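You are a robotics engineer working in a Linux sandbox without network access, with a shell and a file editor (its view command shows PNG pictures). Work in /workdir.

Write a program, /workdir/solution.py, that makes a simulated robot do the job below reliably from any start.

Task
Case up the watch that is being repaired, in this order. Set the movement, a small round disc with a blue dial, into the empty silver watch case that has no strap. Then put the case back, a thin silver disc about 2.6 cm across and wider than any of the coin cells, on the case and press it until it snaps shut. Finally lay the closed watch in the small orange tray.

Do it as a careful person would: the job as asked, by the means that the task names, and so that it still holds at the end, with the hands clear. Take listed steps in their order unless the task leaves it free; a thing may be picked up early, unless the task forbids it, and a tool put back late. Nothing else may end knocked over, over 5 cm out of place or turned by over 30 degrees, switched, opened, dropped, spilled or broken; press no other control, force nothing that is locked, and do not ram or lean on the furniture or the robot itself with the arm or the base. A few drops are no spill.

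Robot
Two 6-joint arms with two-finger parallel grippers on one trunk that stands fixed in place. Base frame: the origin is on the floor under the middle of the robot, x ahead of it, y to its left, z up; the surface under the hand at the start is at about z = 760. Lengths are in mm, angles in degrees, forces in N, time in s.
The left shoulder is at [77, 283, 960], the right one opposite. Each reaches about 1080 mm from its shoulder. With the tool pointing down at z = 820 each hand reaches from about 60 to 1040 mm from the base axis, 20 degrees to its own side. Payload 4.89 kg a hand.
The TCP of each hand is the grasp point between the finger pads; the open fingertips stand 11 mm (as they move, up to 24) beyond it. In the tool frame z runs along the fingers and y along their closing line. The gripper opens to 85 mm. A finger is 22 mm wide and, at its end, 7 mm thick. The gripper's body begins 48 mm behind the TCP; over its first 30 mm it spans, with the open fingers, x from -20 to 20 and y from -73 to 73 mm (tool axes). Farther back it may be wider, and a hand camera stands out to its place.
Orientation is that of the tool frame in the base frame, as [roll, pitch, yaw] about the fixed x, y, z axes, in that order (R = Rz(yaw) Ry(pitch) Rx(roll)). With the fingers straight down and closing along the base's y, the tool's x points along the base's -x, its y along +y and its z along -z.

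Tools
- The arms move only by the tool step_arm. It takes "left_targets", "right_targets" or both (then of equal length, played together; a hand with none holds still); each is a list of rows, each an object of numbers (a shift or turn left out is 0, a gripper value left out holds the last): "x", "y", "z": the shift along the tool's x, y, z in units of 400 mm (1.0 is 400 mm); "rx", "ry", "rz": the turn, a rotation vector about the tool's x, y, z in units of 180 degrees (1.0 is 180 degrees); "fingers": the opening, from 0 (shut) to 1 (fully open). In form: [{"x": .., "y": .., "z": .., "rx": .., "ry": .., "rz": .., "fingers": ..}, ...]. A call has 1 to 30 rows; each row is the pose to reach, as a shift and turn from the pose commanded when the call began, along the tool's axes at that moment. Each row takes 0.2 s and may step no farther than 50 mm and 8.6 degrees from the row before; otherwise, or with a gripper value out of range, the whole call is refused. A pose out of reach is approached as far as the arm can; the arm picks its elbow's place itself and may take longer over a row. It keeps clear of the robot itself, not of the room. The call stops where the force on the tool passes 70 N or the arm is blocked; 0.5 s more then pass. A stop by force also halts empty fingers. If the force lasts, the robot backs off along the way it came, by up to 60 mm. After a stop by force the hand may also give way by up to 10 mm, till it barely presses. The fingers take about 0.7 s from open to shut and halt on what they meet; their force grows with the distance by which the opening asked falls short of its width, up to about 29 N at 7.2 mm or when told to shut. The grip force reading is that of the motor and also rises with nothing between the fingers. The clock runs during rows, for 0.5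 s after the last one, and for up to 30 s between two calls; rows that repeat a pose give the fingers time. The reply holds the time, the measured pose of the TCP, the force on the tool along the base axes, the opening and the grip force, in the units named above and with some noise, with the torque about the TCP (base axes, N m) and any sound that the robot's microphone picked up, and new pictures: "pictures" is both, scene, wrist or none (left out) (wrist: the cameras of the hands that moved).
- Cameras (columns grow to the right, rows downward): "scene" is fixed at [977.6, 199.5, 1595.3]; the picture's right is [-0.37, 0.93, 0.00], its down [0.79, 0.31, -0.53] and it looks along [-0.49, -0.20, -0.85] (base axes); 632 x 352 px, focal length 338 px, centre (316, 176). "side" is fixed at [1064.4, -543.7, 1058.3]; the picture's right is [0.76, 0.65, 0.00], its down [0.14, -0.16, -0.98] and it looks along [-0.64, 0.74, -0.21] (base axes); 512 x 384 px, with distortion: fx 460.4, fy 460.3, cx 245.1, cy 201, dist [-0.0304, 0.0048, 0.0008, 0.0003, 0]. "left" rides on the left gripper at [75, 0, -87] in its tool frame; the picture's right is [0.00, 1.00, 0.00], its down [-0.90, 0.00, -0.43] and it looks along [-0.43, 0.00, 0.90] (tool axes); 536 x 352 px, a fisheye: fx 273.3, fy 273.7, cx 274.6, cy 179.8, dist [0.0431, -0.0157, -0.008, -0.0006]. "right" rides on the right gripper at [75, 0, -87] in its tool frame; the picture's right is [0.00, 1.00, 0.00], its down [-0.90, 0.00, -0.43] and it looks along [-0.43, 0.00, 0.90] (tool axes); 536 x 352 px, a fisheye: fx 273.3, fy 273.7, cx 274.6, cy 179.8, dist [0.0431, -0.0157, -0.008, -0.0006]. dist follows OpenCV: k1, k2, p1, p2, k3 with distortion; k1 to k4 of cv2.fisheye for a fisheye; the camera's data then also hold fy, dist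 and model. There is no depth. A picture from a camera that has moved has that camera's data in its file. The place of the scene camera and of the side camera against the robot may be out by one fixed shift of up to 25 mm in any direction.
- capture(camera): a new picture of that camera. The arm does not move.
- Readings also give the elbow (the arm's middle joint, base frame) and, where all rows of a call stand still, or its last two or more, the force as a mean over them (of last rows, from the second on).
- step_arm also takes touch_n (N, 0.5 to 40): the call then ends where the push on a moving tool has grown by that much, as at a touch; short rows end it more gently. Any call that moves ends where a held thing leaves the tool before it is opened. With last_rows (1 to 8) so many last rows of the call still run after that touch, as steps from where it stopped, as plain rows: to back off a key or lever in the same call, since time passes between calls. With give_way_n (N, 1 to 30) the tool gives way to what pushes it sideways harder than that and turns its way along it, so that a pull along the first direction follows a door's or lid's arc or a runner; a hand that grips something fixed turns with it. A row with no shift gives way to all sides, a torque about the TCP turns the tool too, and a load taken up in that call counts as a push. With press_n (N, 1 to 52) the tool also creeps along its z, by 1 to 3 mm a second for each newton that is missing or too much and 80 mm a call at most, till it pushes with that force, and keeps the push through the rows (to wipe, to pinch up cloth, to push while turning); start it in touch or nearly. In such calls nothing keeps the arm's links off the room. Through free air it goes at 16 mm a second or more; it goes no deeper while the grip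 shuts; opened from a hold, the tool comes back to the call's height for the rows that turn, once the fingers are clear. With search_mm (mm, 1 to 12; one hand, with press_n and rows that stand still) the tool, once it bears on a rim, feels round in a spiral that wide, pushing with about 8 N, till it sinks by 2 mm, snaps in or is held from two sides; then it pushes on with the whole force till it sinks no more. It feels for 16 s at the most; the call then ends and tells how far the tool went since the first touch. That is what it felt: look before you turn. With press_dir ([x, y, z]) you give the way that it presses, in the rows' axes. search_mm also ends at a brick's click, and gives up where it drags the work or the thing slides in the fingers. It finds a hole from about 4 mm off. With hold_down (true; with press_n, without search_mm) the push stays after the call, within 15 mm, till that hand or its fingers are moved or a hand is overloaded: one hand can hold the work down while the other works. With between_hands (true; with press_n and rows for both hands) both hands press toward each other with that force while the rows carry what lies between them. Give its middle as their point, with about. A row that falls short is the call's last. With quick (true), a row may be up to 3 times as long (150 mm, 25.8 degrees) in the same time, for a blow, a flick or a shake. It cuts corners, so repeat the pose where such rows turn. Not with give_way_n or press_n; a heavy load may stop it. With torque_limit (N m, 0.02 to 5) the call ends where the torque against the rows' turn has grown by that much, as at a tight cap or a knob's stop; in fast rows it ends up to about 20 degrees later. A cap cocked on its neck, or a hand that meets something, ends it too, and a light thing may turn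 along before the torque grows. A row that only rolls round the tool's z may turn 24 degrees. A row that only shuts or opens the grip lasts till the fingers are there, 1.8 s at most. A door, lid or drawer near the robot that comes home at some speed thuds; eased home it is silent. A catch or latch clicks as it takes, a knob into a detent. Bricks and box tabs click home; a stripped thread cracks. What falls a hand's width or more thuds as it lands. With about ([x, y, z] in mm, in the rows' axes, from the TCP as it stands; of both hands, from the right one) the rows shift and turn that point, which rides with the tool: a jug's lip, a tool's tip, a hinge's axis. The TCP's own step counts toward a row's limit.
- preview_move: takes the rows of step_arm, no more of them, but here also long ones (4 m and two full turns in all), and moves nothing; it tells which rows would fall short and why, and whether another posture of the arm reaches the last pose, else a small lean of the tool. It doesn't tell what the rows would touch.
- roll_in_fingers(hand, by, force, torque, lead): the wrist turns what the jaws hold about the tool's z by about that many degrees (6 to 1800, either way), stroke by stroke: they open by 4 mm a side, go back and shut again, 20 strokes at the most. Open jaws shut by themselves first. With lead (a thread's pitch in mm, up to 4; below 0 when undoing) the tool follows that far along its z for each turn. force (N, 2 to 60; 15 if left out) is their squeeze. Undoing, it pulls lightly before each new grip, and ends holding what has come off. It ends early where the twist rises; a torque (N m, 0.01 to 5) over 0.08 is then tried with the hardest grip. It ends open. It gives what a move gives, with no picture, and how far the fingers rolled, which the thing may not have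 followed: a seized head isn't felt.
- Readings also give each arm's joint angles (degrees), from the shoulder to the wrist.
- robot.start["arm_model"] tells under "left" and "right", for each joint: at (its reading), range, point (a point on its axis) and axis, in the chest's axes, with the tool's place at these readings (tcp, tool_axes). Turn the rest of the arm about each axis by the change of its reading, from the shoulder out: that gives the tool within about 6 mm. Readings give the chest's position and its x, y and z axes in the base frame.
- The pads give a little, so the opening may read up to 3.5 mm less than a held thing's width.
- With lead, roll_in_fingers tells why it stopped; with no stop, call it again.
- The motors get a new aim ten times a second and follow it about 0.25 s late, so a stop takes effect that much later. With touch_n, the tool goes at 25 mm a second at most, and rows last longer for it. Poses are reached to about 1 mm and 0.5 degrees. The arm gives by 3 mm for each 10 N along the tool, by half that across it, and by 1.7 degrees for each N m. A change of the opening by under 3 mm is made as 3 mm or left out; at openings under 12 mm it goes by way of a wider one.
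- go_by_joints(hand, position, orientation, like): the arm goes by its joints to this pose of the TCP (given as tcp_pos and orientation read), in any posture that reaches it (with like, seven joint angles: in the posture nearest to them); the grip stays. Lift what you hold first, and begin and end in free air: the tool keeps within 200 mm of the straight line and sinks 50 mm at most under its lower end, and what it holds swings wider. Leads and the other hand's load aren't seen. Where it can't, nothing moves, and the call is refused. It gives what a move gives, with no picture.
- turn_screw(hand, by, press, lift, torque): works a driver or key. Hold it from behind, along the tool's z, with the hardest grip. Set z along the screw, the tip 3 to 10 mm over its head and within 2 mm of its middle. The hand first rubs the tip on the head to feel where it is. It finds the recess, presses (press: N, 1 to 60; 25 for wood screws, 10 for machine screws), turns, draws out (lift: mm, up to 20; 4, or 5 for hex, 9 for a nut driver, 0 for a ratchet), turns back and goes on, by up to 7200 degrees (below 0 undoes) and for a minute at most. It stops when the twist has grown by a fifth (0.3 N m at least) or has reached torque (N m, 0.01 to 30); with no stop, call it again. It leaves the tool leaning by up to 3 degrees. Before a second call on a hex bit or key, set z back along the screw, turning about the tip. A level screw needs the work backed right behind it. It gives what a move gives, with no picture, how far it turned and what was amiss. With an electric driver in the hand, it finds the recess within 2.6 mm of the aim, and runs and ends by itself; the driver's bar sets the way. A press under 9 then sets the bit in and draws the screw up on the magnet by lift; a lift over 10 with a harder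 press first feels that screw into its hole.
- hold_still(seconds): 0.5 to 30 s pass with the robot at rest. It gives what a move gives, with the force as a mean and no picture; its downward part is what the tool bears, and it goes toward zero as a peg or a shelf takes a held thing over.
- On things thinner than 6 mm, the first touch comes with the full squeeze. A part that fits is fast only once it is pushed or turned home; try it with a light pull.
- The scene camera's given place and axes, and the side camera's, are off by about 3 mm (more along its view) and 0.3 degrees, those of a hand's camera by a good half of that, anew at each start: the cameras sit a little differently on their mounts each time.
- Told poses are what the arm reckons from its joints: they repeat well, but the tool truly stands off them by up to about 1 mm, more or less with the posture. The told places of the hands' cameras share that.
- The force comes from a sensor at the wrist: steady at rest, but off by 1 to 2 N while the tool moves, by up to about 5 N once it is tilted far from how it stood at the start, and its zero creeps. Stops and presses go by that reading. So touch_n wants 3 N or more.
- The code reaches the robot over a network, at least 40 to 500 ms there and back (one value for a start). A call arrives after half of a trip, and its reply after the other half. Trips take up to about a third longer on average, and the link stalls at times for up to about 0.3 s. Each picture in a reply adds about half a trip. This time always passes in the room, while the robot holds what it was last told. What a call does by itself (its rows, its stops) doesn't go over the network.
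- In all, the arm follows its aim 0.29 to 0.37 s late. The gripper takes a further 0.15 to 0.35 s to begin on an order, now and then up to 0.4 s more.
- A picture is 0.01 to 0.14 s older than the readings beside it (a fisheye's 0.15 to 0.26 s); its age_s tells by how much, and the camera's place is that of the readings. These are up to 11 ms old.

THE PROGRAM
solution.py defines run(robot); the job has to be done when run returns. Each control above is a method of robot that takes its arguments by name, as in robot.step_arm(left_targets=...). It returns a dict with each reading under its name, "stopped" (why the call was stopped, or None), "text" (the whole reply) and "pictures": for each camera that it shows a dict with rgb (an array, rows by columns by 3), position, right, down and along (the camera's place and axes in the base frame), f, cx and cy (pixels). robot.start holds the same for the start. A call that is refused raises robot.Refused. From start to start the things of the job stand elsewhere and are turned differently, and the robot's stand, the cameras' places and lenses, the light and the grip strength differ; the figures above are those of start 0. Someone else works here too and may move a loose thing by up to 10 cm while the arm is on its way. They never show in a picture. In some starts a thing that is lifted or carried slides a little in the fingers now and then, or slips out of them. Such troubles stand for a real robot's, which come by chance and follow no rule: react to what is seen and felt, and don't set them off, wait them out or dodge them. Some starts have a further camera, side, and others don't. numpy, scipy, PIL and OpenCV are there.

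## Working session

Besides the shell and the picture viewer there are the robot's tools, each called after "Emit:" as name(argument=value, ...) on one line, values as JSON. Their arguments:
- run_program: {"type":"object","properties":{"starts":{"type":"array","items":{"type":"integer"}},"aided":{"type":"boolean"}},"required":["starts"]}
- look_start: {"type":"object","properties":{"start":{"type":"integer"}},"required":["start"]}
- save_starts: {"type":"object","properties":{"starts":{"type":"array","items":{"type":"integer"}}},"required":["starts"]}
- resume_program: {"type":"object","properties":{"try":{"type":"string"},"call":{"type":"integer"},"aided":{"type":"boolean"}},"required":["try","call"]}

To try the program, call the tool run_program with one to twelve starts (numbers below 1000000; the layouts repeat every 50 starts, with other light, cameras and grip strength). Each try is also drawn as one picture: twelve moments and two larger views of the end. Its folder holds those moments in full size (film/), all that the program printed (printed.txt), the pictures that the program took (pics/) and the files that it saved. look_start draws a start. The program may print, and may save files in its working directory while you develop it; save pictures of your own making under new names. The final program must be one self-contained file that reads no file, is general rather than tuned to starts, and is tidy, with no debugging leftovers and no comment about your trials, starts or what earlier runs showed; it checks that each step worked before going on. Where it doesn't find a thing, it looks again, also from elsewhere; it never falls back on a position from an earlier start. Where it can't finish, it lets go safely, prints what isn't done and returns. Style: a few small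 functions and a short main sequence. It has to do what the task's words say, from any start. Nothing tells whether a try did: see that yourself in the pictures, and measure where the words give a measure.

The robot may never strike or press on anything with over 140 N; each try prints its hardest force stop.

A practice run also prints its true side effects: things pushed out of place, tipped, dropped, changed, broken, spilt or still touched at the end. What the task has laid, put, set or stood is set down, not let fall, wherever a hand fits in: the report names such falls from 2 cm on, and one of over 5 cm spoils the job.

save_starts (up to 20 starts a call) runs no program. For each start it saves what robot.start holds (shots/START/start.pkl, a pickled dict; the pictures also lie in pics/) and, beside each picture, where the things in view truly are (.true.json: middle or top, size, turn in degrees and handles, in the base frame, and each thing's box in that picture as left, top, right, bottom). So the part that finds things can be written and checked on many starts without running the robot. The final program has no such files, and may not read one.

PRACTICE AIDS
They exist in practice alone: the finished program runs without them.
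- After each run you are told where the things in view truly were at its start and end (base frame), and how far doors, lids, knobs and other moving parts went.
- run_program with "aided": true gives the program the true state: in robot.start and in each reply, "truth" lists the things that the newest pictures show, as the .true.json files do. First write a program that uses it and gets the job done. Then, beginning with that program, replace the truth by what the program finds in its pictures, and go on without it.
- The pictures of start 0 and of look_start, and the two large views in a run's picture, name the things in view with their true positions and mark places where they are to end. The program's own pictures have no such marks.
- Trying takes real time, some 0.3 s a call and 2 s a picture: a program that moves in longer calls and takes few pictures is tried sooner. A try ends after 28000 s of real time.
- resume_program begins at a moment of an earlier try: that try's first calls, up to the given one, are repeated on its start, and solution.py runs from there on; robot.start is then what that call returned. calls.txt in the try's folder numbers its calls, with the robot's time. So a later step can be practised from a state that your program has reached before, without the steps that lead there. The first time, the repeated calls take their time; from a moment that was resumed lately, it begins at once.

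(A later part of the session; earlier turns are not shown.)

```bash
cd /workdir; cat > t1.py <<'E'
import json,glob,pickle,collections
cnt=collections.Counter()
for s in range(40):
    th={}
    for f in glob.glob(f'shots/{s}/pics/*.true.json'):
        for t in json.load(open(f))['things']:
            th[(t['name'],tuple(t.get('centre',t.get('top',[]))))]=t
    st=pickle.load(open(f'shots/{s}/start.pkl','rb'))
    print(s, list(st['pictures']), st['left_tcp_pos'], st['right_tcp_pos'], st['chest position'], st['pictures']['scene']['position'])
    for (n,c),t in th.items():
        cnt[n]+=1
        if 'watch' in n or 'case' in n or 'tray' in n or 'back' in n:
            print('   ',n,c,t.get('size'),t.get('yaw'),t.get('foot_top_z'))
print(cnt)
E
python3 t1.py
```

```text
0 ['scene', 'right', 'left', 'side'] [714.5, 365.5, 984.0] [675.5, -235.4, 1027.2] [0.1, 0.1, 959.9] [ 977.6  199.5 1595.3]
    watch movement (867.0, 109.0, 762.0) [21.0, 21.0, 5.0] 90.0 [760.0, 765.0]
    watch case well (454.0, -134.0, 763.0) [23.0, 23.0] -126.0 None
    watch case (454.0, -134.0, 763.0) [37.0, 27.0, 7.0] -48.0 [760.0, 767.0]
    orange parts tray (457.0, -41.0, 763.0) [60.0, 50.0] 86.0 None
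1 ['scene', 'right', 'left', 'side'] [595.6, 488.8, 1063.2] [643.9, -61.5, 981.4] [-0.1, -0.1, 959.9] [ 299.5  217.5 1836.3]
    watch movement (817.0, 109.0, 762.0) [21.0, 21.0, 5.0] 90.0 [760.0, 765.0]
    watch case well (382.0, 306.0, 763.0) [23.0, 23.0] 27.0 None
    watch case (382.0, 306.0, 763.0) [37.0, 27.0, 7.0] 105.0 [760.0, 767.0]
    orange parts tray (380.0, -202.0, 763.0) [60.0, 50.0] -163.0 None
    black watch long strap (697.0, -21.0, 762.0) None None None
    black watch short strap (567.0, -42.0, 762.0) None None None
    bracelet watch (670.0, 65.0, 773.0) [67.0, 30.0, 25.0] 28.0 [760.0, 785.0]
2 ['scene', 'right', 'left', 'side'] [606.1, 442.7, 1018.6] [638.3, -165.0, 1037.8] [0.1, 0.2, 959.9] [1244.8  704.3 1738.2]
    watch movement (817.0, 109.0, 762.0) [21.0, 21.0, 5.0] 90.0 [760.0, 765.0]
    watch case well (276.0, 120.0, 763.0) [23.0, 23.0] -152.0 None
    watch case (276.0, 120.0, 763.0) [37.0, 27.0, 7.0] -74.0 [760.0, 767.0]
    orange parts tray (277.0, -192.0, 763.0) [60.0, 50.0] -114.0 None
    blue watch long strap (526.0, 394.0, 762.0) None None None
3 ['scene', 'right', 'left', 'side'] [499.1, 256.0, 1037.2] [552.6, -221.4, 1058.5] [-0.1, -0.1, 960.1] [ 340.9  270.2 1690.6]
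    watch movement (817.0, 59.0, 762.0) [21.0, 21.0, 5.0] 90.0 [760.0, 765.0]
    watch case well (433.0, -77.0, 763.0) [23.0, 23.0] -32.0 None
    watch case (433.0, -77.0, 763.0) [37.0, 27.0, 7.0] 46.0 [760.0, 767.0]
    orange parts tray (413.0, 24.0, 763.0) [60.0, 50.0] -56.0 None
    stopped watch (520.0, 280.0, 765.0) [41.0, 46.0, 10.0] 176.0 [760.0, 770.0]
    blue watch short strap (518.0, 227.0, 762.0) None None None
    blue watch long strap (526.0, 344.0, 762.0) None None None
    case back (365.0, 170.0, 771.0) [26.0, 26.0, 1.0] 90.0 [770.0, 771.0]
4 ['scene', 'right', 'left', 'side'] [501.7, 511.6, 1014.1] [644.6, -51.8, 961.5] [0.0, 0.2, 959.9] [ 425.4  252.2 1849.8]
    watch movement (817.0, 159.0, 762.0) [21.0, 21.0, 5.0] 90.0 [760.0, 765.0]
    watch case well (455.0, 264.0, 763.0) [23.0, 23.0] 62.0 None
    watch case (455.0, 264.0, 763.0) [37.0, 27.0, 7.0] 140.0 [760.0, 767.0]
    orange parts tray (320.0, -75.0, 763.0) [60.0, 50.0] -63.0 None
    black watch long strap (697.0, 29.0, 762.0) None None None
    black watch short strap (567.0, 8.0, 762.0) None None None
5 ['scene', 'right', 'left', 'side'] [593.6, 398.2, 1019.0] [571.4, -226.8, 955.1] [-0.0, -0.1, 959.9] [ 542.1  318.5 1781.4]
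    watch movement (817.0, 59.0, 762.0) [21.0, 21.0, 5.0] 90.0 [760.0, 765.0]
    watch case well (472.0, 164.0, 763.0) [23.0, 23.0] -150.0 None
    watch case (472.0, 164.0, 763.0) [37.0, 27.0, 7.0] -72.0 [760.0, 767.0]
    orange parts tray (332.0, -158.0, 763.0) [60.0, 50.0] -32.0 None
    black watch short strap (567.0, -92.0, 762.0) None None None
6 ['scene', 'right', 'left', 'side'] [526.2, 398.1, 1008.7] [596.4, -111.7, 1036.3] [0.0, -0.0, 959.9] [ 502.2   86.9 1752.8]
    watch movement (812.0, 82.0, 762.0) [21.0, 21.0, 5.0] -177.0 [760.0, 765.0]
    watch case well (444.0, 218.0, 763.0) [23.0, 23.0] -115.0 None
    watch case (444.0, 218.0, 763.0) [37.0, 27.0, 7.0] -37.0 [760.0, 767.0]
    orange parts tray (364.0, 12.0, 763.0) [60.0, 50.0] -71.0 None
    blue watch long strap (526.0, 394.0, 762.0) None None None
    stopped watch (520.0, 330.0, 765.0) [41.0, 46.0, 10.0] 176.0 [760.0, 770.0]
    blue watch short strap (518.0, 277.0, 762.0) None None None
7 ['scene', 'right', 'left', 'side'] [655.0, 262.1, 1058.4] [706.9, -226.9, 983.3] [0.0, -0.1, 960.0] [ 558.3  272.4 1726.4]
    watch movement (817.0, 109.0, 762.0) [21.0, 21.0, 5.0] 90.0 [760.0, 765.0]
    watch case well (420.0, -80.0, 763.0) [23.0, 23.0] 127.0 None
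    watch case (420.0, -80.0, 763.0) [37.0, 27.0, 7.0] -155.0 [760.0, 767.0]
    orange parts tray (423.0, -180.0, 763.0) [60.0, 50.0] 110.0 None
8 ['scene', 'right', 'left', 'side'] [480.1, 443.1, 1017.6] [556.8, -64.9, 1062.8] [0.1, -0.2, 959.9] [ 299.1  273.3 1736.9]
    watch movement (815.0, 142.0, 762.0) [21.0, 21.0, 5.0] -133.0 [760.0, 765.0]
    watch case well (306.0, 291.0, 763.0) [23.0, 23.0] 100.0 None
    watch case (306.0, 291.0, 763.0) [37.0, 27.0, 7.0] 178.0 [760.0, 767.0]
    orange parts tray (435.0, -17.0, 763.0) [60.0, 50.0] 42.0 None
    blue watch long strap (526.0, 444.0, 762.0) None None None
    stopped watch (520.0, 380.0, 765.0) [41.0, 46.0, 10.0] 176.0 [760.0, 770.0]
    blue watch short strap (518.0, 327.0, 762.0) None None None
    black watch short strap (567.0, 8.0, 762.0) None None None
9 ['scene', 'right', 'left', 'side'] [498.5, 400.1, 1016.4] [560.6, -17.6, 1032.6] [-0.1, -0.2, 960.0] [ 352.8  199.9 1779.8]
    watch movement (817.0, 109.0, 762.0) [21.0, 21.0, 5.0] 90.0 [760.0, 765.0]
    watch case well (279.0, 83.0, 763.0) [23.0, 23.0] 168.0 None
    watch case (279.0, 83.0, 763.0) [37.0, 27.0, 7.0] -114.0 [760.0, 767.0]
    orange parts tray (393.0, 102.0, 763.0) [60.0, 50.0] 139.0 None
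    blue watch long strap (526.0, 394.0, 762.0) None None None
    stopped watch (520.0, 330.0, 765.0) [41.0, 46.0, 10.0] 176.0 [760.0, 770.0]
    black watch short strap (567.0, -42.0, 762.0) None None None
    blue watch short strap (518.0, 277.0, 762.0) None None None
    bracelet watch (670.0, 65.0, 773.0) [67.0, 30.0, 25.0] 28.0 [760.0, 785.0]
10 ['scene', 'right', 'left', 'side'] [571.5, 289.4, 1028.9] [686.4, -208.4, 1005.3] [-0.1, 0.2, 960.0] [1125.3  137.3 1435.4]
    watch movement (817.0, 159.0, 762.0) [21.0, 21.0, 5.0] 90.0 [760.0, 765.0]
    watch case well (316.0, 132.0, 763.0) [23.0, 23.0] 139.0 None
    watch case (316.0, 132.0, 763.0) [37.0, 27.0, 7.0] -143.0 [760.0, 767.0]
    orange parts tray (423.0, -282.0, 763.0) [60.0, 50.0] -22.0 None
11 ['scene', 'right', 'left', 'side'] [590.3, 205.2, 975.2] [654.5, -233.4, 972.9] [0.0, -0.1, 960.0] [1388.3 -402.4 1693.3]
    watch movement (867.0, 109.0, 762.0) [21.0, 21.0, 5.0] 90.0 [760.0, 765.0]
    watch case well (325.0, 81.0, 763.0) [23.0, 23.0] 65.0 None
    watch case (325.0, 81.0, 763.0) [37.0, 27.0, 7.0] 143.0 [760.0, 767.0]
    orange parts tray (412.0, -345.0, 763.0) [60.0, 50.0] -19.0 None
    blue watch short strap (568.0, 277.0, 762.0) None None None
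12 ['scene', 'right', 'left', 'side'] [572.1, 261.6, 955.5] [564.5, -220.6, 1044.1] [-0.0, 0.1, 959.9] [ 335.3  -91.7 1769.2]
    watch movement (817.0, 59.0, 762.0) [21.0, 21.0, 5.0] 90.0 [760.0, 765.0]
    watch case well (259.0, 79.0, 763.0) [23.0, 23.0] -50.0 None
    watch case (259.0, 79.0, 763.0) [37.0, 27.0, 7.0] 28.0 [760.0, 767.0]
    orange parts tray (293.0, -89.0, 763.0) [60.0, 50.0] -48.0 None
    stopped watch (520.0, 280.0, 765.0) [41.0, 46.0, 10.0] 176.0 [760.0, 770.0]
    blue watch short strap (518.0, 227.0, 762.0) None None None
    blue watch long strap (526.0, 344.0, 762.0) None None None
    case press (719.0, 191.0, 808.0) [87.0, 43.0, 96.0] 52.0 [760.0, 856.0]
13 ['scene', 'right', 'left', 'side'] [542.8, 136.3, 954.2] [614.8, -300.0, 967.7] [0.1, -0.1, 960.1] [ 484.5   45.4 1752.6]
    watch movement (815.0, -28.0, 762.0) [21.0, 21.0, 5.0] -105.0 [760.0, 765.0]
    watch case well (298.0, -105.0, 763.0) [23.0, 23.0] -177.0 None
    watch case (298.0, -105.0, 763.0) [37.0, 27.0, 7.0] -99.0 [760.0, 767.0]
    orange parts tray (413.0, -178.0, 763.0) [60.0, 50.0] 134.0 None
    blue watch short strap (518.0, 177.0, 762.0) None None None
    stopped watch (520.0, 230.0, 765.0) [41.0, 46.0, 10.0] 176.0 [760.0, 770.0]
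14 ['scene', 'right', 'left', 'side'] [524.9, 302.3, 1038.2] [541.0, -146.7, 1033.8] [0.0, -0.2, 960.1] [ 595.6  253.8 1728.8]
    watch movement (867.0, 109.0, 762.0) [21.0, 21.0, 5.0] 90.0 [760.0, 765.0]
    watch case well (364.0, 146.0, 763.0) [23.0, 23.0] 140.0 None
    watch case (364.0, 146.0, 763.0) [37.0, 27.0, 7.0] -142.0 [760.0, 767.0]
    orange parts tray (409.0, -75.0, 763.0) [60.0, 50.0] 90.0 None
    stopped watch (570.0, 330.0, 765.0) [41.0, 46.0, 10.0] 176.0 [760.0, 770.0]
    blue watch short strap (568.0, 277.0, 762.0) None None None
    blue watch long strap (576.0, 394.0, 762.0) None None None
    case back (415.0, 220.0, 771.0) [26.0, 26.0, 1.0] 90.0 [770.0, 771.0]
    black watch short strap (617.0, -42.0, 762.0) None None None
    parts tray (409.0, -75.0, 769.0) [70.0, 60.0, 18.0] 86.0 [760.0, 778.0]
15 ['scene', 'right', 'left', 'side'] [537.5, 159.2, 1016.2] [529.7, -183.5, 1017.0] [0.0, -0.1, 959.9] [ 717.7 -168.  1776.8]
    watch movement (863.0, 48.0, 762.0) [21.0, 21.0, 5.0] 141.0 [760.0, 765.0]
    watch case well (452.0, 81.0, 763.0) [23.0, 23.0] 131.0 None
    watch case (452.0, 81.0, 763.0) [37.0, 27.0, 7.0] -151.0 [760.0, 767.0]
    orange parts tray (439.0, -326.0, 763.0) [60.0, 50.0] -39.0 None
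    blue watch short strap (568.0, 227.0, 762.0) None None None
    case back (415.0, 170.0, 771.0) [26.0, 26.0, 1.0] 90.0 [770.0, 771.0]
    stopped watch (570.0, 280.0, 765.0) [41.0, 46.0, 10.0] 176.0 [760.0, 770.0]
    black watch short strap (617.0, -92.0, 762.0) None None None
16 ['scene', 'right', 'left', 'side'] [695.0, 274.5, 1033.8] [603.0, -231.2, 1035.0] [-0.2, -0.1, 960.0] [ 538.7  208.7 1739. ]
    watch movement (862.0, 35.0, 762.0) [21.0, 21.0, 5.0] -99.0 [760.0, 765.0]
    watch case well (330.0, -2.0, 763.0) [23.0, 23.0] -116.0 None
    watch case (330.0, -2.0, 763.0) [37.0, 27.0, 7.0] -37.0 [760.0, 767.0]
    orange parts tray (511.0, -266.0, 763.0) [60.0, 50.0] -5.0 None
    case press (769.0, 191.0, 808.0) [87.0, 43.0, 96.0] 52.0 [760.0, 856.0]
17 ['scene', 'right', 'left', 'side'] [594.2, 186.0, 979.5] [660.5, -416.0, 1018.8] [0.1, -0.1, 960.0] [ 470.7  233.4 1767.2]
    watch movement (867.0, 28.0, 762.0) [21.0, 21.0, 5.0] 24.0 [760.0, 765.0]
    watch case well (418.0, -108.0, 763.0) [23.0, 23.0] 26.0 None
    watch case (418.0, -108.0, 763.0) [37.0, 27.0, 7.0] 104.0 [760.0, 767.0]
    orange parts tray (445.0, -390.0, 763.0) [60.0, 50.0] 90.0 None
    blue watch short strap (568.0, 227.0, 762.0) None None None
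    stopped watch (570.0, 280.0, 765.0) [41.0, 46.0, 10.0] 176.0 [760.0, 770.0]
    case press (769.0, 191.0, 808.0) [87.0, 43.0, 96.0] 52.0 [760.0, 856.0]
18 ['scene', 'right', 'left', 'side'] [735.6, 312.7, 973.7] [586.3, -212.0, 982.8] [-0.1, -0.0, 960.0] [ 374.6 -242.4 1722.7]
    watch movement (809.0, 5.0, 762.0) [21.0, 21.0, 5.0] -133.0 [760.0, 765.0]
    watch case well (468.0, 172.0, 763.0) [23.0, 23.0] -81.0 None
    watch case (468.0, 172.0, 763.0) [37.0, 27.0, 7.0] -3.0 [760.0, 767.0]
    orange parts tray (443.0, -286.0, 763.0) [60.0, 50.0] 138.0 None
    resin watch short strap (818.0, 338.0, 796.0) None None None
    steel watch head (760.0, 348.0, 764.0) [34.0, 65.0, 7.0] 54.0 [760.0, 767.0]
19 ['scene', 'right', 'left', 'side'] [510.2, 430.5, 1007.2] [550.1, -108.5, 1039.1] [0.1, 0.3, 960.0] [ 398.   235.2 1783.5]
    watch movement (817.0, 59.0, 762.0) [21.0, 21.0, 5.0] 90.0 [760.0, 765.0]
    watch case well (271.0, 133.0, 763.0) [23.0, 23.0] 80.0 None
    watch case (271.0, 133.0, 763.0) [37.0, 27.0, 7.0] 158.0 [760.0, 767.0]
    orange parts tray (355.0, 23.0, 763.0) [60.0, 50.0] 96.0 None
    blue watch long strap (526.0, 344.0, 762.0) None None None
    black watch short strap (567.0, -92.0, 762.0) None None None
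    stopped watch (520.0, 280.0, 765.0) [41.0, 46.0, 10.0] 176.0 [760.0, 770.0]
20 ['scene', 'right', 'left', 'side'] [540.7, 256.6, 962.7] [535.3, -164.6, 1044.4] [0.0, 0.0, 960.1] [ 353.3   34.9 1814.4]
    watch movement (645.0, 268.0, 762.0) [21.0, 21.0, 5.0] 24.0 [760.0, 765.0]
    watch case well (279.0, 62.0, 763.0) [23.0, 23.0] 73.0 None
    watch case (279.0, 62.0, 763.0) [37.0, 27.0, 7.0] 151.0 [760.0, 767.0]
    orange parts tray (389.0, -378.0, 763.0) [60.0, 50.0] 113.0 None
    blue watch short strap (518.0, 277.0, 762.0) None None None
    stopped watch (520.0, 330.0, 765.0) [41.0, 46.0, 10.0] 176.0 [760.0, 770.0]
    blue watch long strap (526.0, 394.0, 762.0) None None None
    case press (719.0, 241.0, 808.0) [87.0, 43.0, 96.0] 52.0 [760.0, 856.0]
    case back (365.0, 220.0, 771.0) [26.0, 26.0, 1.0] 90.0 [770.0, 771.0]
21 ['scene', 'right', 'left', 'side'] [536.7, 162.3, 1045.2] [575.0, -240.3, 961.0] [0.1, 0.0, 959.7] [ 391.3  110.6 1749.4]
    watch movement (819.0, 52.0, 762.0) [21.0, 21.0, 5.0] 23.0 [760.0, 765.0]
    watch case well (312.0, -142.0, 763.0) [23.0, 23.0] 28.0 None
    watch case (312.0, -142.0, 763.0) [37.0, 27.0, 7.0] 106.0 [760.0, 767.0]
    orange parts tray (402.0, -120.0, 763.0) [60.0, 50.0] -71.0 None
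    black watch short strap (567.0, -92.0, 762.0) None None None
22 ['scene', 'right', 'left', 'side'] [496.6, 329.8, 966.6] [581.0, -198.8, 981.6] [0.1, -0.0, 959.9] [ 486.3  258.5 1793.2]
    watch movement (817.0, 9.0, 762.0) [21.0, 21.0, 5.0] 90.0 [760.0, 765.0]
    watch case well (385.0, 227.0, 763.0) [23.0, 23.0] 7.0 None
    watch case (385.0, 227.0, 763.0) [37.0, 27.0, 7.0] 85.0 [760.0, 767.0]
    orange parts tray (293.0, -142.0, 763.0) [60.0, 50.0] 39.0 None
    blue watch long strap (526.0, 294.0, 762.0) None None None
    stopped watch (520.0, 230.0, 765.0) [41.0, 46.0, 10.0] 176.0 [760.0, 770.0]
    black watch short strap (567.0, -142.0, 762.0) None None None
    blue watch short strap (518.0, 177.0, 762.0) None None None
23 ['scene', 'right', 'left', 'side'] [619.4, 433.6, 1063.9] [606.6, -125.6, 969.9] [0.1, 0.0, 960.0] [ 326.3 -168.7 1710.9]
    watch movement (803.0, 109.0, 762.0) [21.0, 21.0, 5.0] 115.0 [760.0, 765.0]
    watch case well (428.0, 128.0, 763.0) [23.0, 23.0] 168.0 None
    watch case (428.0, 128.0, 763.0) [37.0, 27.0, 7.0] -114.0 [760.0, 767.0]
    orange parts tray (348.0, -33.0, 763.0) [60.0, 50.0] 15.0 None
    black watch short strap (567.0, 9.0, 762.0) None None None
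24 ['scene', 'right', 'left', 'side'] [682.7, 384.3, 1014.0] [572.1, -175.0, 1013.5] [-0.1, -0.1, 959.9] [1028.4   34.6 1505.9]
    watch movement (817.0, 109.0, 762.0) [21.0, 21.0, 5.0] 90.0 [760.0, 765.0]
    watch case well (429.0, 144.0, 763.0) [23.0, 23.0] -7.0 None
    watch case (429.0, 144.0, 763.0) [37.0, 27.0, 7.0] 71.0 [760.0, 767.0]
    orange parts tray (450.0, -95.0, 763.0) [60.0, 50.0] 31.0 None
25 ['scene', 'right', 'left', 'side'] [586.8, 475.6, 1034.8] [685.8, -209.7, 1027.8] [-0.1, 0.1, 960.1] [ 517.7  401.  1741.3]
    watch movement (812.0, 52.0, 762.0) [21.0, 21.0, 5.0] 90.0 [760.0, 765.0]
    watch case well (269.0, 59.0, 763.0) [23.0, 23.0] -33.0 None
    watch case (269.0, 59.0, 763.0) [37.0, 27.0, 7.0] 45.0 [760.0, 767.0]
    orange parts tray (387.0, 31.0, 763.0) [60.0, 50.0] 123.0 None
26 ['scene', 'right', 'left', 'side'] [652.8, 263.5, 973.0] [636.0, -371.1, 1040.4] [-0.0, 0.0, 960.0] [ 997.7   71.  1618.3]
    watch movement (806.0, 3.0, 762.0) [21.0, 21.0, 5.0] 72.0 [760.0, 765.0]
    watch case well (341.0, 214.0, 763.0) [23.0, 23.0] -33.0 None
    watch case (341.0, 214.0, 763.0) [37.0, 27.0, 7.0] 45.0 [760.0, 767.0]
    orange parts tray (424.0, -360.0, 763.0) [60.0, 50.0] -94.0 None
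    case press (719.0, 191.0, 808.0) [87.0, 43.0, 96.0] 52.0 [760.0, 856.0]
27 ['scene', 'right', 'left', 'side'] [595.3, 368.7, 1026.0] [627.3, -123.8, 965.9] [0.1, 0.2, 960.2] [ 308.1  209.7 1753.5]
    watch movement (805.0, 84.0, 762.0) [21.0, 21.0, 5.0] 69.0 [760.0, 765.0]
    watch case well (283.0, 37.0, 763.0) [23.0, 23.0] 101.0 None
    watch case (283.0, 37.0, 763.0) [37.0, 27.0, 7.0] 179.0 [760.0, 767.0]
    orange parts tray (396.0, 49.0, 763.0) [60.0, 50.0] 139.0 None
    black watch short strap (567.0, -41.0, 762.0) None None None
    black watch long strap (697.0, -21.0, 762.0) None None None
28 ['scene', 'right', 'left', 'side'] [677.9, 363.1, 1052.2] [662.7, -200.3, 1017.3] [-0.0, -0.0, 960.0] [ 657.6 -253.7 1803.8]
    watch movement (867.0, 59.0, 762.0) [21.0, 21.0, 5.0] 90.0 [760.0, 765.0]
    watch case well (498.0, 233.0, 763.0) [23.0, 23.0] 79.0 None
    watch case (498.0, 233.0, 763.0) [37.0, 27.0, 7.0] 157.0 [760.0, 767.0]
    orange parts tray (362.0, -286.0, 763.0) [60.0, 50.0] -30.0 None
    black watch short strap (617.0, -92.0, 762.0) None None None
29 ['scene', 'right', 'left', 'side'] [648.4, 275.7, 1031.4] [615.3, -252.5, 982.7] [0.0, 0.1, 960.0] [ 364.6 -222.6 1712.9]
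    watch movement (817.0, 59.0, 762.0) [21.0, 21.0, 5.0] 90.0 [760.0, 765.0]
    watch case well (370.0, -90.0, 763.0) [23.0, 23.0] -12.0 None
    watch case (370.0, -90.0, 763.0) [37.0, 27.0, 7.0] 66.0 [760.0, 767.0]
    orange parts tray (421.0, -164.0, 763.0) [60.0, 50.0] 174.0 None
30 ['scene', 'right', 'left', 'side'] [633.0, 435.8, 1010.5] [678.2, -219.1, 995.6] [-0.0, -0.0, 959.9] [ 500.8 -118.  1784.7]
    watch movement (808.0, 77.0, 762.0) [21.0, 21.0, 5.0] -3.0 [760.0, 765.0]
    watch case well (437.0, 115.0, 763.0) [23.0, 23.0] -165.0 None
    watch case (437.0, 115.0, 763.0) [37.0, 27.0, 7.0] -87.0 [760.0, 767.0]
    orange parts tray (302.0, -118.0, 763.0) [60.0, 50.0] 14.0 None
31 ['scene', 'right', 'left', 'side'] [618.5, 475.5, 1022.2] [640.3, -91.2, 972.8] [-0.0, -0.0, 960.1] [ 430.4  489.9 1763.7]
    watch movement (867.0, 109.0, 762.0) [21.0, 21.0, 5.0] 90.0 [760.0, 765.0]
    watch case well (469.0, 133.0, 763.0) [23.0, 23.0] -96.0 None
    watch case (469.0, 133.0, 763.0) [37.0, 27.0, 7.0] -18.0 [760.0, 767.0]
    orange parts tray (346.0, -9.0, 763.0) [60.0, 50.0] -12.0 None
    black watch short strap (617.0, -42.0, 762.0) None None None
    black watch long strap (747.0, -21.0, 762.0) None None None
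32 ['scene', 'right', 'left', 'side'] [549.9, 290.3, 979.6] [543.1, -138.7, 977.3] [0.0, 0.1, 959.9] [ 258.8    2.6 1817.1]
    watch movement (801.0, 127.0, 762.0) [21.0, 21.0, 5.0] 8.0 [760.0, 765.0]
    watch case well (289.0, 251.0, 763.0) [23.0, 23.0] -121.0 None
    watch case (289.0, 251.0, 763.0) [37.0, 27.0, 7.0] -43.0 [760.0, 767.0]
    orange parts tray (310.0, -296.0, 763.0) [60.0, 50.0] 23.0 None
    blue watch short strap (518.0, 327.0, 762.0) None None None
    stopped watch (520.0, 380.0, 765.0) [41.0, 46.0, 10.0] 176.0 [760.0, 770.0]
    case press (719.0, 291.0, 808.0) [87.0, 43.0, 96.0] 52.0 [760.0, 856.0]
33 ['scene', 'right', 'left', 'side'] [565.1, 482.8, 1049.8] [553.3, -92.6, 1036.8] [-0.1, -0.1, 959.9] [ 350.4  353.6 1801.4]
    watch movement (817.0, 159.0, 762.0) [21.0, 21.0, 5.0] 90.0 [760.0, 765.0]
    watch case well (431.0, 119.0, 763.0) [23.0, 23.0] 4.0 None
    watch case (431.0, 119.0, 763.0) [37.0, 27.0, 7.0] 82.0 [760.0, 767.0]
    orange parts tray (273.0, 20.0, 763.0) [60.0, 50.0] 126.0 None
    black watch short strap (567.0, 8.0, 762.0) None None None
    blue watch long strap (526.0, 444.0, 762.0) None None None
34 ['scene', 'right', 'left', 'side'] [501.5, 338.7, 1006.3] [552.1, -96.3, 988.9] [0.1, -0.0, 960.0] [ 483.2  -37.6 1768.4]
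    watch movement (861.0, 88.0, 762.0) [21.0, 21.0, 5.0] -112.0 [760.0, 765.0]
    watch case well (352.0, -50.0, 763.0) [23.0, 23.0] -40.0 None
    watch case (352.0, -50.0, 763.0) [37.0, 27.0, 7.0] 38.0 [760.0, 767.0]
    orange parts tray (429.0, 17.0, 763.0) [60.0, 50.0] -164.0 None
    black watch short strap (617.0, -42.0, 762.0) None None None
    stopped watch (570.0, 330.0, 765.0) [41.0, 46.0, 10.0] 176.0 [760.0, 770.0]
    blue watch short strap (568.0, 277.0, 762.0) None None None
    blue watch long strap (576.0, 394.0, 762.0) None None None
    case back (415.0, 220.0, 771.0) [26.0, 26.0, 1.0] 90.0 [770.0, 771.0]
35 ['scene', 'right', 'left', 'side'] [579.7, 251.9, 1000.9] [611.4, -205.6, 1026.8] [0.2, 0.0, 960.0] [ 237.2  705.6 1334.5]
    watch movement (867.0, 159.0, 762.0) [21.0, 21.0, 5.0] 90.0 [760.0, 765.0]
    watch case well (361.0, 28.0, 763.0) [23.0, 23.0] 7.0 None
    watch case (361.0, 28.0, 763.0) [37.0, 27.0, 7.0] 85.0 [760.0, 767.0]
    orange parts tray (460.0, -254.0, 763.0) [60.0, 50.0] -109.0 None
    blue watch short strap (568.0, 327.0, 762.0) None None None
    stopped watch (570.0, 380.0, 765.0) [41.0, 46.0, 10.0] 176.0 [760.0, 770.0]
    black watch head (685.0, 156.0, 766.0) [45.0, 51.0, 12.0] 120.0 [760.0, 772.0]
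36 ['scene', 'right', 'left', 'side'] [561.7, 223.3, 1061.4] [522.7, -204.1, 1046.3] [-0.0, -0.1, 960.1] [ 312.7   35.9 1768.5]
    watch movement (811.0, 32.0, 762.0) [21.0, 21.0, 5.0] 144.0 [760.0, 765.0]
    watch case well (378.0, -54.0, 763.0) [23.0, 23.0] -115.0 None
    watch case (378.0, -54.0, 763.0) [37.0, 27.0, 7.0] -37.0 [760.0, 767.0]
    orange parts tray (419.0, -279.0, 763.0) [60.0, 50.0] 58.0 None
    blue watch short strap (518.0, 227.0, 762.0) None None None
    stopped watch (520.0, 280.0, 765.0) [41.0, 46.0, 10.0] 176.0 [760.0, 770.0]
    parts tray (419.0, -279.0, 769.0) [70.0, 60.0, 18.0] 54.0 [760.0, 778.0]
    black watch short strap (567.0, -92.0, 762.0) None None None
37 ['scene', 'right', 'left', 'side'] [583.8, 291.6, 996.5] [594.8, -202.9, 1025.7] [-0.2, -0.0, 959.9] [1497.7   19.9 1582.9]
    watch movement (817.0, 109.0, 762.0) [21.0, 21.0, 5.0] 90.0 [760.0, 765.0]
    watch case well (270.0, 98.0, 763.0) [23.0, 23.0] -31.0 None
    watch case (270.0, 98.0, 763.0) [37.0, 27.0, 7.0] 47.0 [760.0, 767.0]
    orange parts tray (249.0, -200.0, 763.0) [60.0, 50.0] -74.0 None
    stopped watch (520.0, 330.0, 765.0) [41.0, 46.0, 10.0] 176.0 [760.0, 770.0]
    blue watch short strap (518.0, 277.0, 762.0) None None None
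    case press (719.0, 241.0, 808.0) [87.0, 43.0, 96.0] 52.0 [760.0, 856.0]
    blue watch long strap (526.0, 394.0, 762.0) None None None
38 ['scene', 'right', 'left', 'side'] [699.7, 281.7, 1005.9] [668.7, -309.2, 975.3] [0.1, 0.2, 960.1] [1386.3  226.7 1680.2]
    watch movement (817.0, 59.0, 762.0) [21.0, 21.0, 5.0] 90.0 [760.0, 765.0]
    watch case well (392.0, -59.0, 763.0) [23.0, 23.0] 67.0 None
    watch case (392.0, -59.0, 763.0) [37.0, 27.0, 7.0] 145.0 [760.0, 767.0]
    orange parts tray (421.0, -334.0, 763.0) [60.0, 50.0] 110.0 None
    case press (719.0, 191.0, 808.0) [87.0, 43.0, 96.0] 52.0 [760.0, 856.0]
39 ['scene', 'right', 'left', 'side'] [612.8, 281.2, 1062.0] [695.7, -223.4, 994.9] [-0.0, 0.0, 959.9] [ 389.7 -147.8 1743.2]
    watch movement (817.0, 59.0, 762.0) [21.0, 21.0, 5.0] 90.0 [760.0, 765.0]
    watch case well (296.0, 14.0, 763.0) [23.0, 23.0] -9.0 None
    watch case (296.0, 14.0, 763.0) [37.0, 27.0, 7.0] 69.0 [760.0, 767.0]
    orange parts tray (409.0, -70.0, 763.0) [60.0, 50.0] -140.0 None
Counter({'lid': 71, 'watch movement': 40, 'watch case well': 40, 'watch case': 40, 'orange parts tray': 40, 'eyeglass loupe': 28, 'tape roll': 24, 'press lever': 23, 'display stand': 22, 'movement holder': 20, 'black watch short strap': 17, 'stopped watch': 17, 'blue watch short strap': 17, 'water bottle': 17, 'black chronograph': 14, 'cell box lid': 14, 'press ram': 14, 'blue watch long strap': 13, 'scent bottle': 13, 'mobile phone': 11, 'clear tub': 11, 'worn strap': 9, 'cell box': 9, 'drink bottle': 8, 'leather strap': 8, 'heart mirror': 8, 'case press': 8, 'worn strap end': 7, 'mesh strap': 7, 'oil bottle': 6, 'bar box lid': 6, 'case back': 5, 'black watch long strap': 4, 'strap buckle': 4, 'red nozzle': 4, 'frosted cap': 4, 'leather strap middle':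 3, 'leather strap end': 3, 'parts bag': 3, 'fitness band': 3, 'black cap': 3, 'mesh strap middle': 2, 'bracelet watch': 2, 'mint pack lid': 2, 'paper receipt': 2, 'spring bar box': 2, 'parts tray': 2, 'spare movement': 2, 'long spring bar': 1, 'plastic beaker': 1, 'button cell': 1, 'resin watch short strap': 1, 'clear bag': 1, 'steel watch head': 1, 'stand clip': 1, 'black watch head': 1})
```

```bash
cd /workdir; mkdir -p v; cat > mont.py <<'E'
import sys,pickle,cv2,numpy as np
def load(s): return pickle.load(open(f'shots/{s}/start.pkl','rb'))
if __name__=='__main__':
    s=int(sys.argv[1]); st=load(s)
    for c,p in st['pictures'].items():
        im=cv2.resize(p['rgb'][:,:,::-1],None,fx=2.5,fy=2.5,interpolation=cv2.INTER_CUBIC)
        cv2.imwrite(f'v/{s}_{c}.png',im)
E
python3 mont.py 3; python3 mont.py 0; python3 mont.py 20; cat shots/3/pics/*.true.json | python3 -c "
import sys,re
print(re.findall(r'\{\"name\": \"case back[^}]*\}',sys.stdin.read()))"
```

```text
['{"name": "case back", "centre": [365.0, 170.0, 771.0], "size": [26.0, 26.0, 1.0], "yaw": 90.0, "tilt": 0, "foot_top_z": [770.0, 771.0], "box": [196, 3, 219, 25]}', '{"name": "case back", "centre": [365.0, 170.0, 771.0], "size": [26.0, 26.0, 1.0], "yaw": 90.0, "tilt": 0, "foot_top_z": [770.0, 771.0], "box": [502, 11, 519, 32]}', '{"name": "case back", "centre": [365.0, 170.0, 771.0], "size": [26.0, 26.0, 1.0], "yaw": 90.0, "tilt": 0, "foot_top_z": [770.0, 771.0], "box": [329, 247, 340, 259]}', '{"name": "case back", "centre": [365.0, 170.0, 771.0], "size": [26.0, 26.0, 1.0], "yaw": 90.0, "tilt": 0, "foot_top_z": [770.0, 771.0], "box": [316, 190, 327, 198]}']
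```

View /workdir/v/3_scene.png

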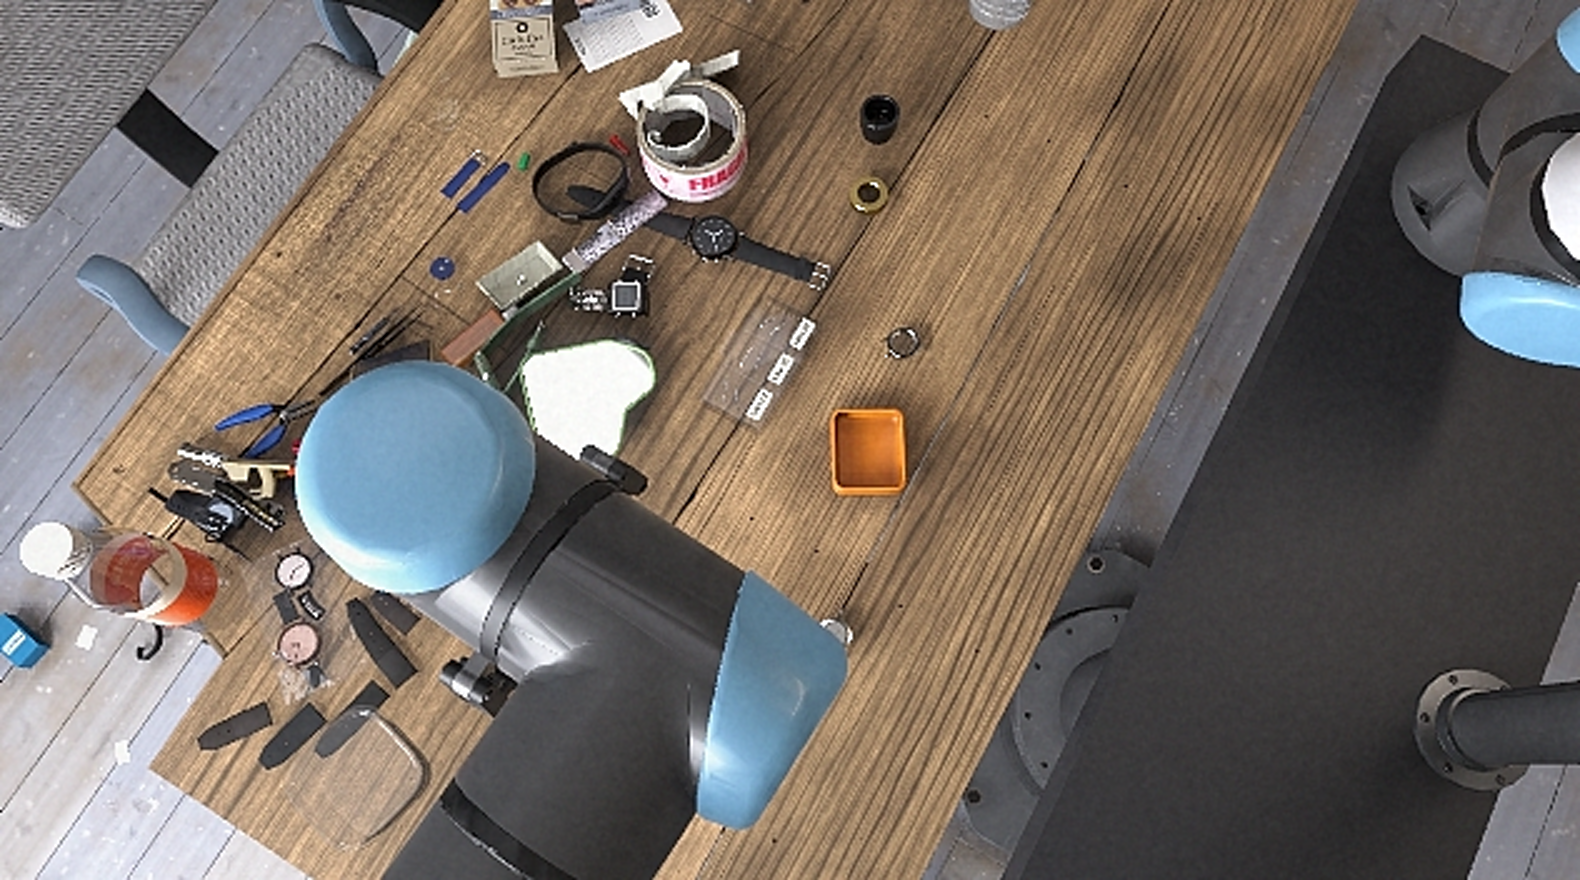

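View /workdir/v/3_left.png

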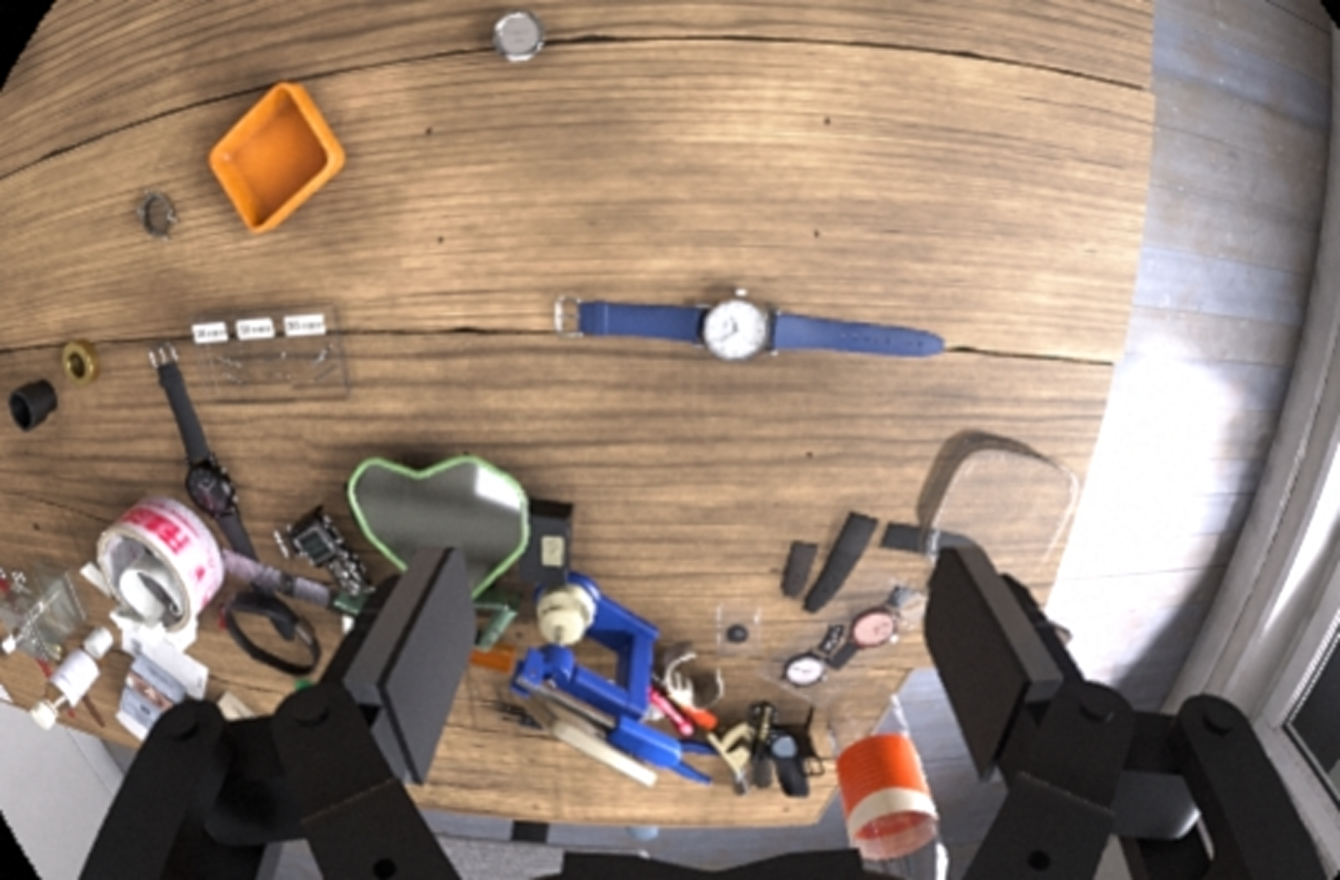

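View /workdir/v/0_scene.png

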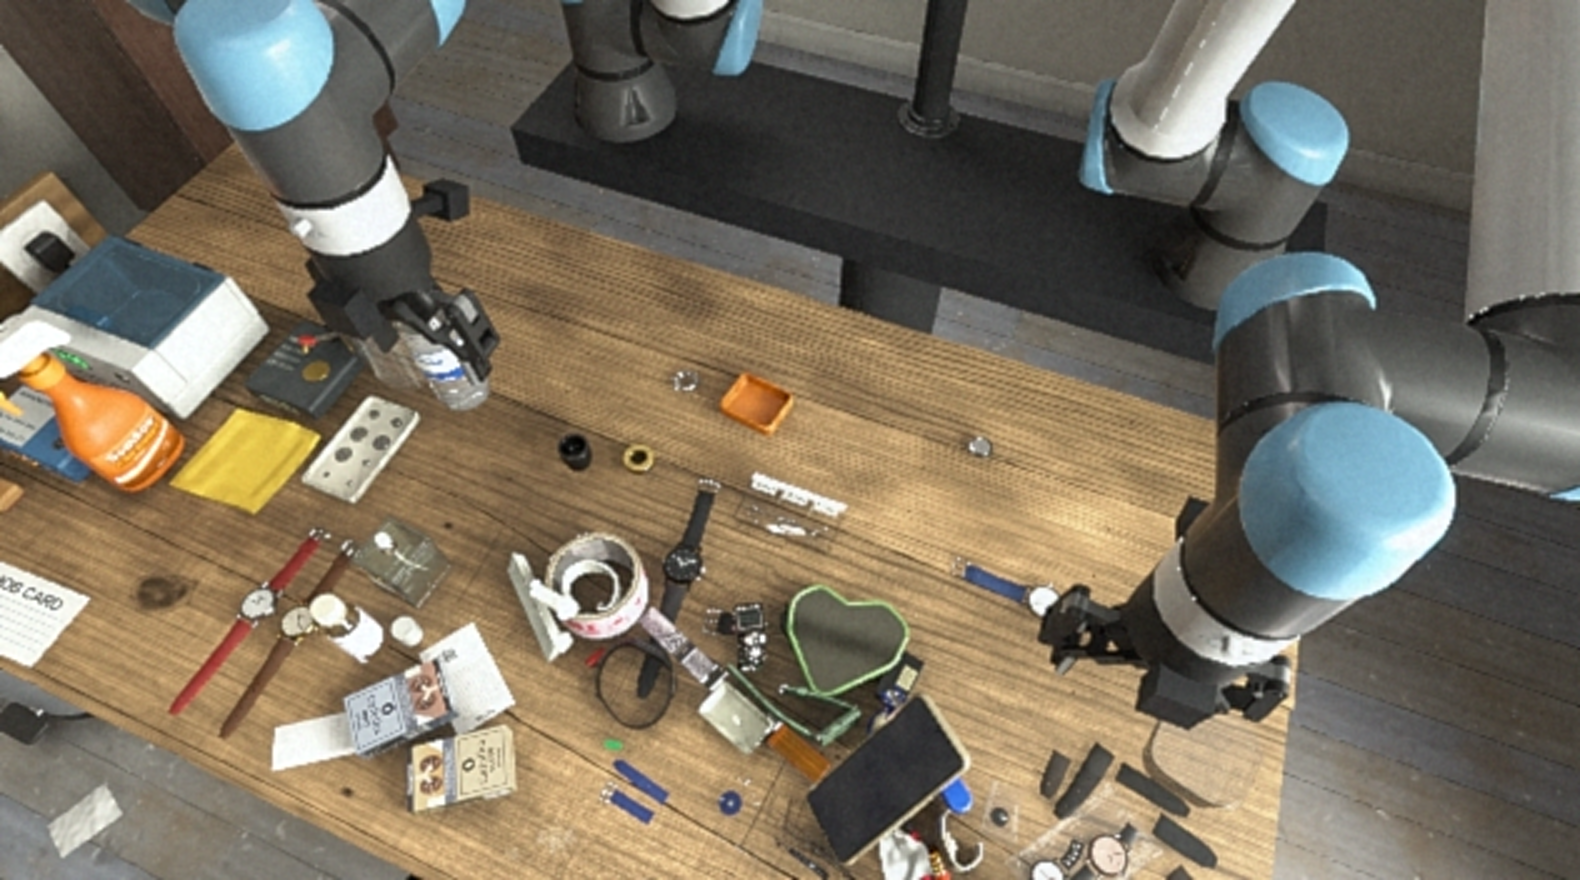

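```bash
cd /workdir; cat > geo.py <<'E'
import numpy as np,cv2,pickle,json,glob
def load(s): return pickle.load(open(f'shots/{s}/start.pkl','rb'))
def truth(s):
    th={}
    for f in glob.glob(f'shots/{s}/pics/*.true.json'):
        for t in json.load(open(f))['things']: th.setdefault(t['name'],t)
    return th
def project(p,P):
    d=np.asarray(P,float)-np.asarray(p['position'])
    x=d@np.asarray(p['right']);y=d@np.asarray(p['down']);z=d@np.asarray(p['along'])
    f=p['f'];fy=p.get('fy',f)
    if p.get('model')=='fisheye':
        r=np.hypot(x,y)+1e-9;th=np.arctan2(r,z);k=p['dist']
        td=th*(1+k[0]*th**2+k[1]*th**4+k[2]*th**6+k[3]*th**8)
        u=p['cx']+f*td*x/r;v=p['cy']+fy*td*y/r; bad=th>1.3
    else:
        a=x/z;b=y/z;bad=z<=0
        if 'dist' in p:
            k=p['dist'];r2=a*a+b*b;g=1+k[0]*r2+k[1]*r2**2+k[4]*r2**3
            a,b=a*g+2*k[2]*a*b+k[3]*(r2+2*a*a),b*g+k[2]*(r2+2*b*b)+2*k[3]*a*b
            bad=bad|(r2>1.5)
        u=p['cx']+f*a;v=p['cy']+fy*b
    return np.where(bad,-1e4,u),np.where(bad,-1e4,v)
def ortho(p,x0,x1,y0,y1,z,res,interp=cv2.INTER_CUBIC):
    xs=np.arange(x1,x0,-res);ys=np.arange(y1,y0,-res)
    X,Y=np.meshgrid(xs,ys,indexing='ij')
    u,v=project(p,np.stack([X,Y,np.full_like(X,z)],-1))
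    return cv2.remap(p['rgb'],u.astype(np.float32),v.astype(np.float32),interp)
E
python3 - <<'E'
from geo import *
for grp,ss in enumerate([[1,2,6,8,13,20],[15,18,21,26,30,32]]):
    ims=[]
    for s in ss:
        st=load(s);im=ortho(st['pictures']['scene'],200,950,-450,500,762,1.6)[:,:,::-1].copy()
        cv2.putText(im,str(s),(5,25),0,0.8,(0,255,255),2);ims.append(im)
    cv2.imwrite(f'v/m{grp}.png',np.vstack([np.hstack(ims[:3]),np.hstack(ims[3:])]))
E
```

```text
(no output)
```

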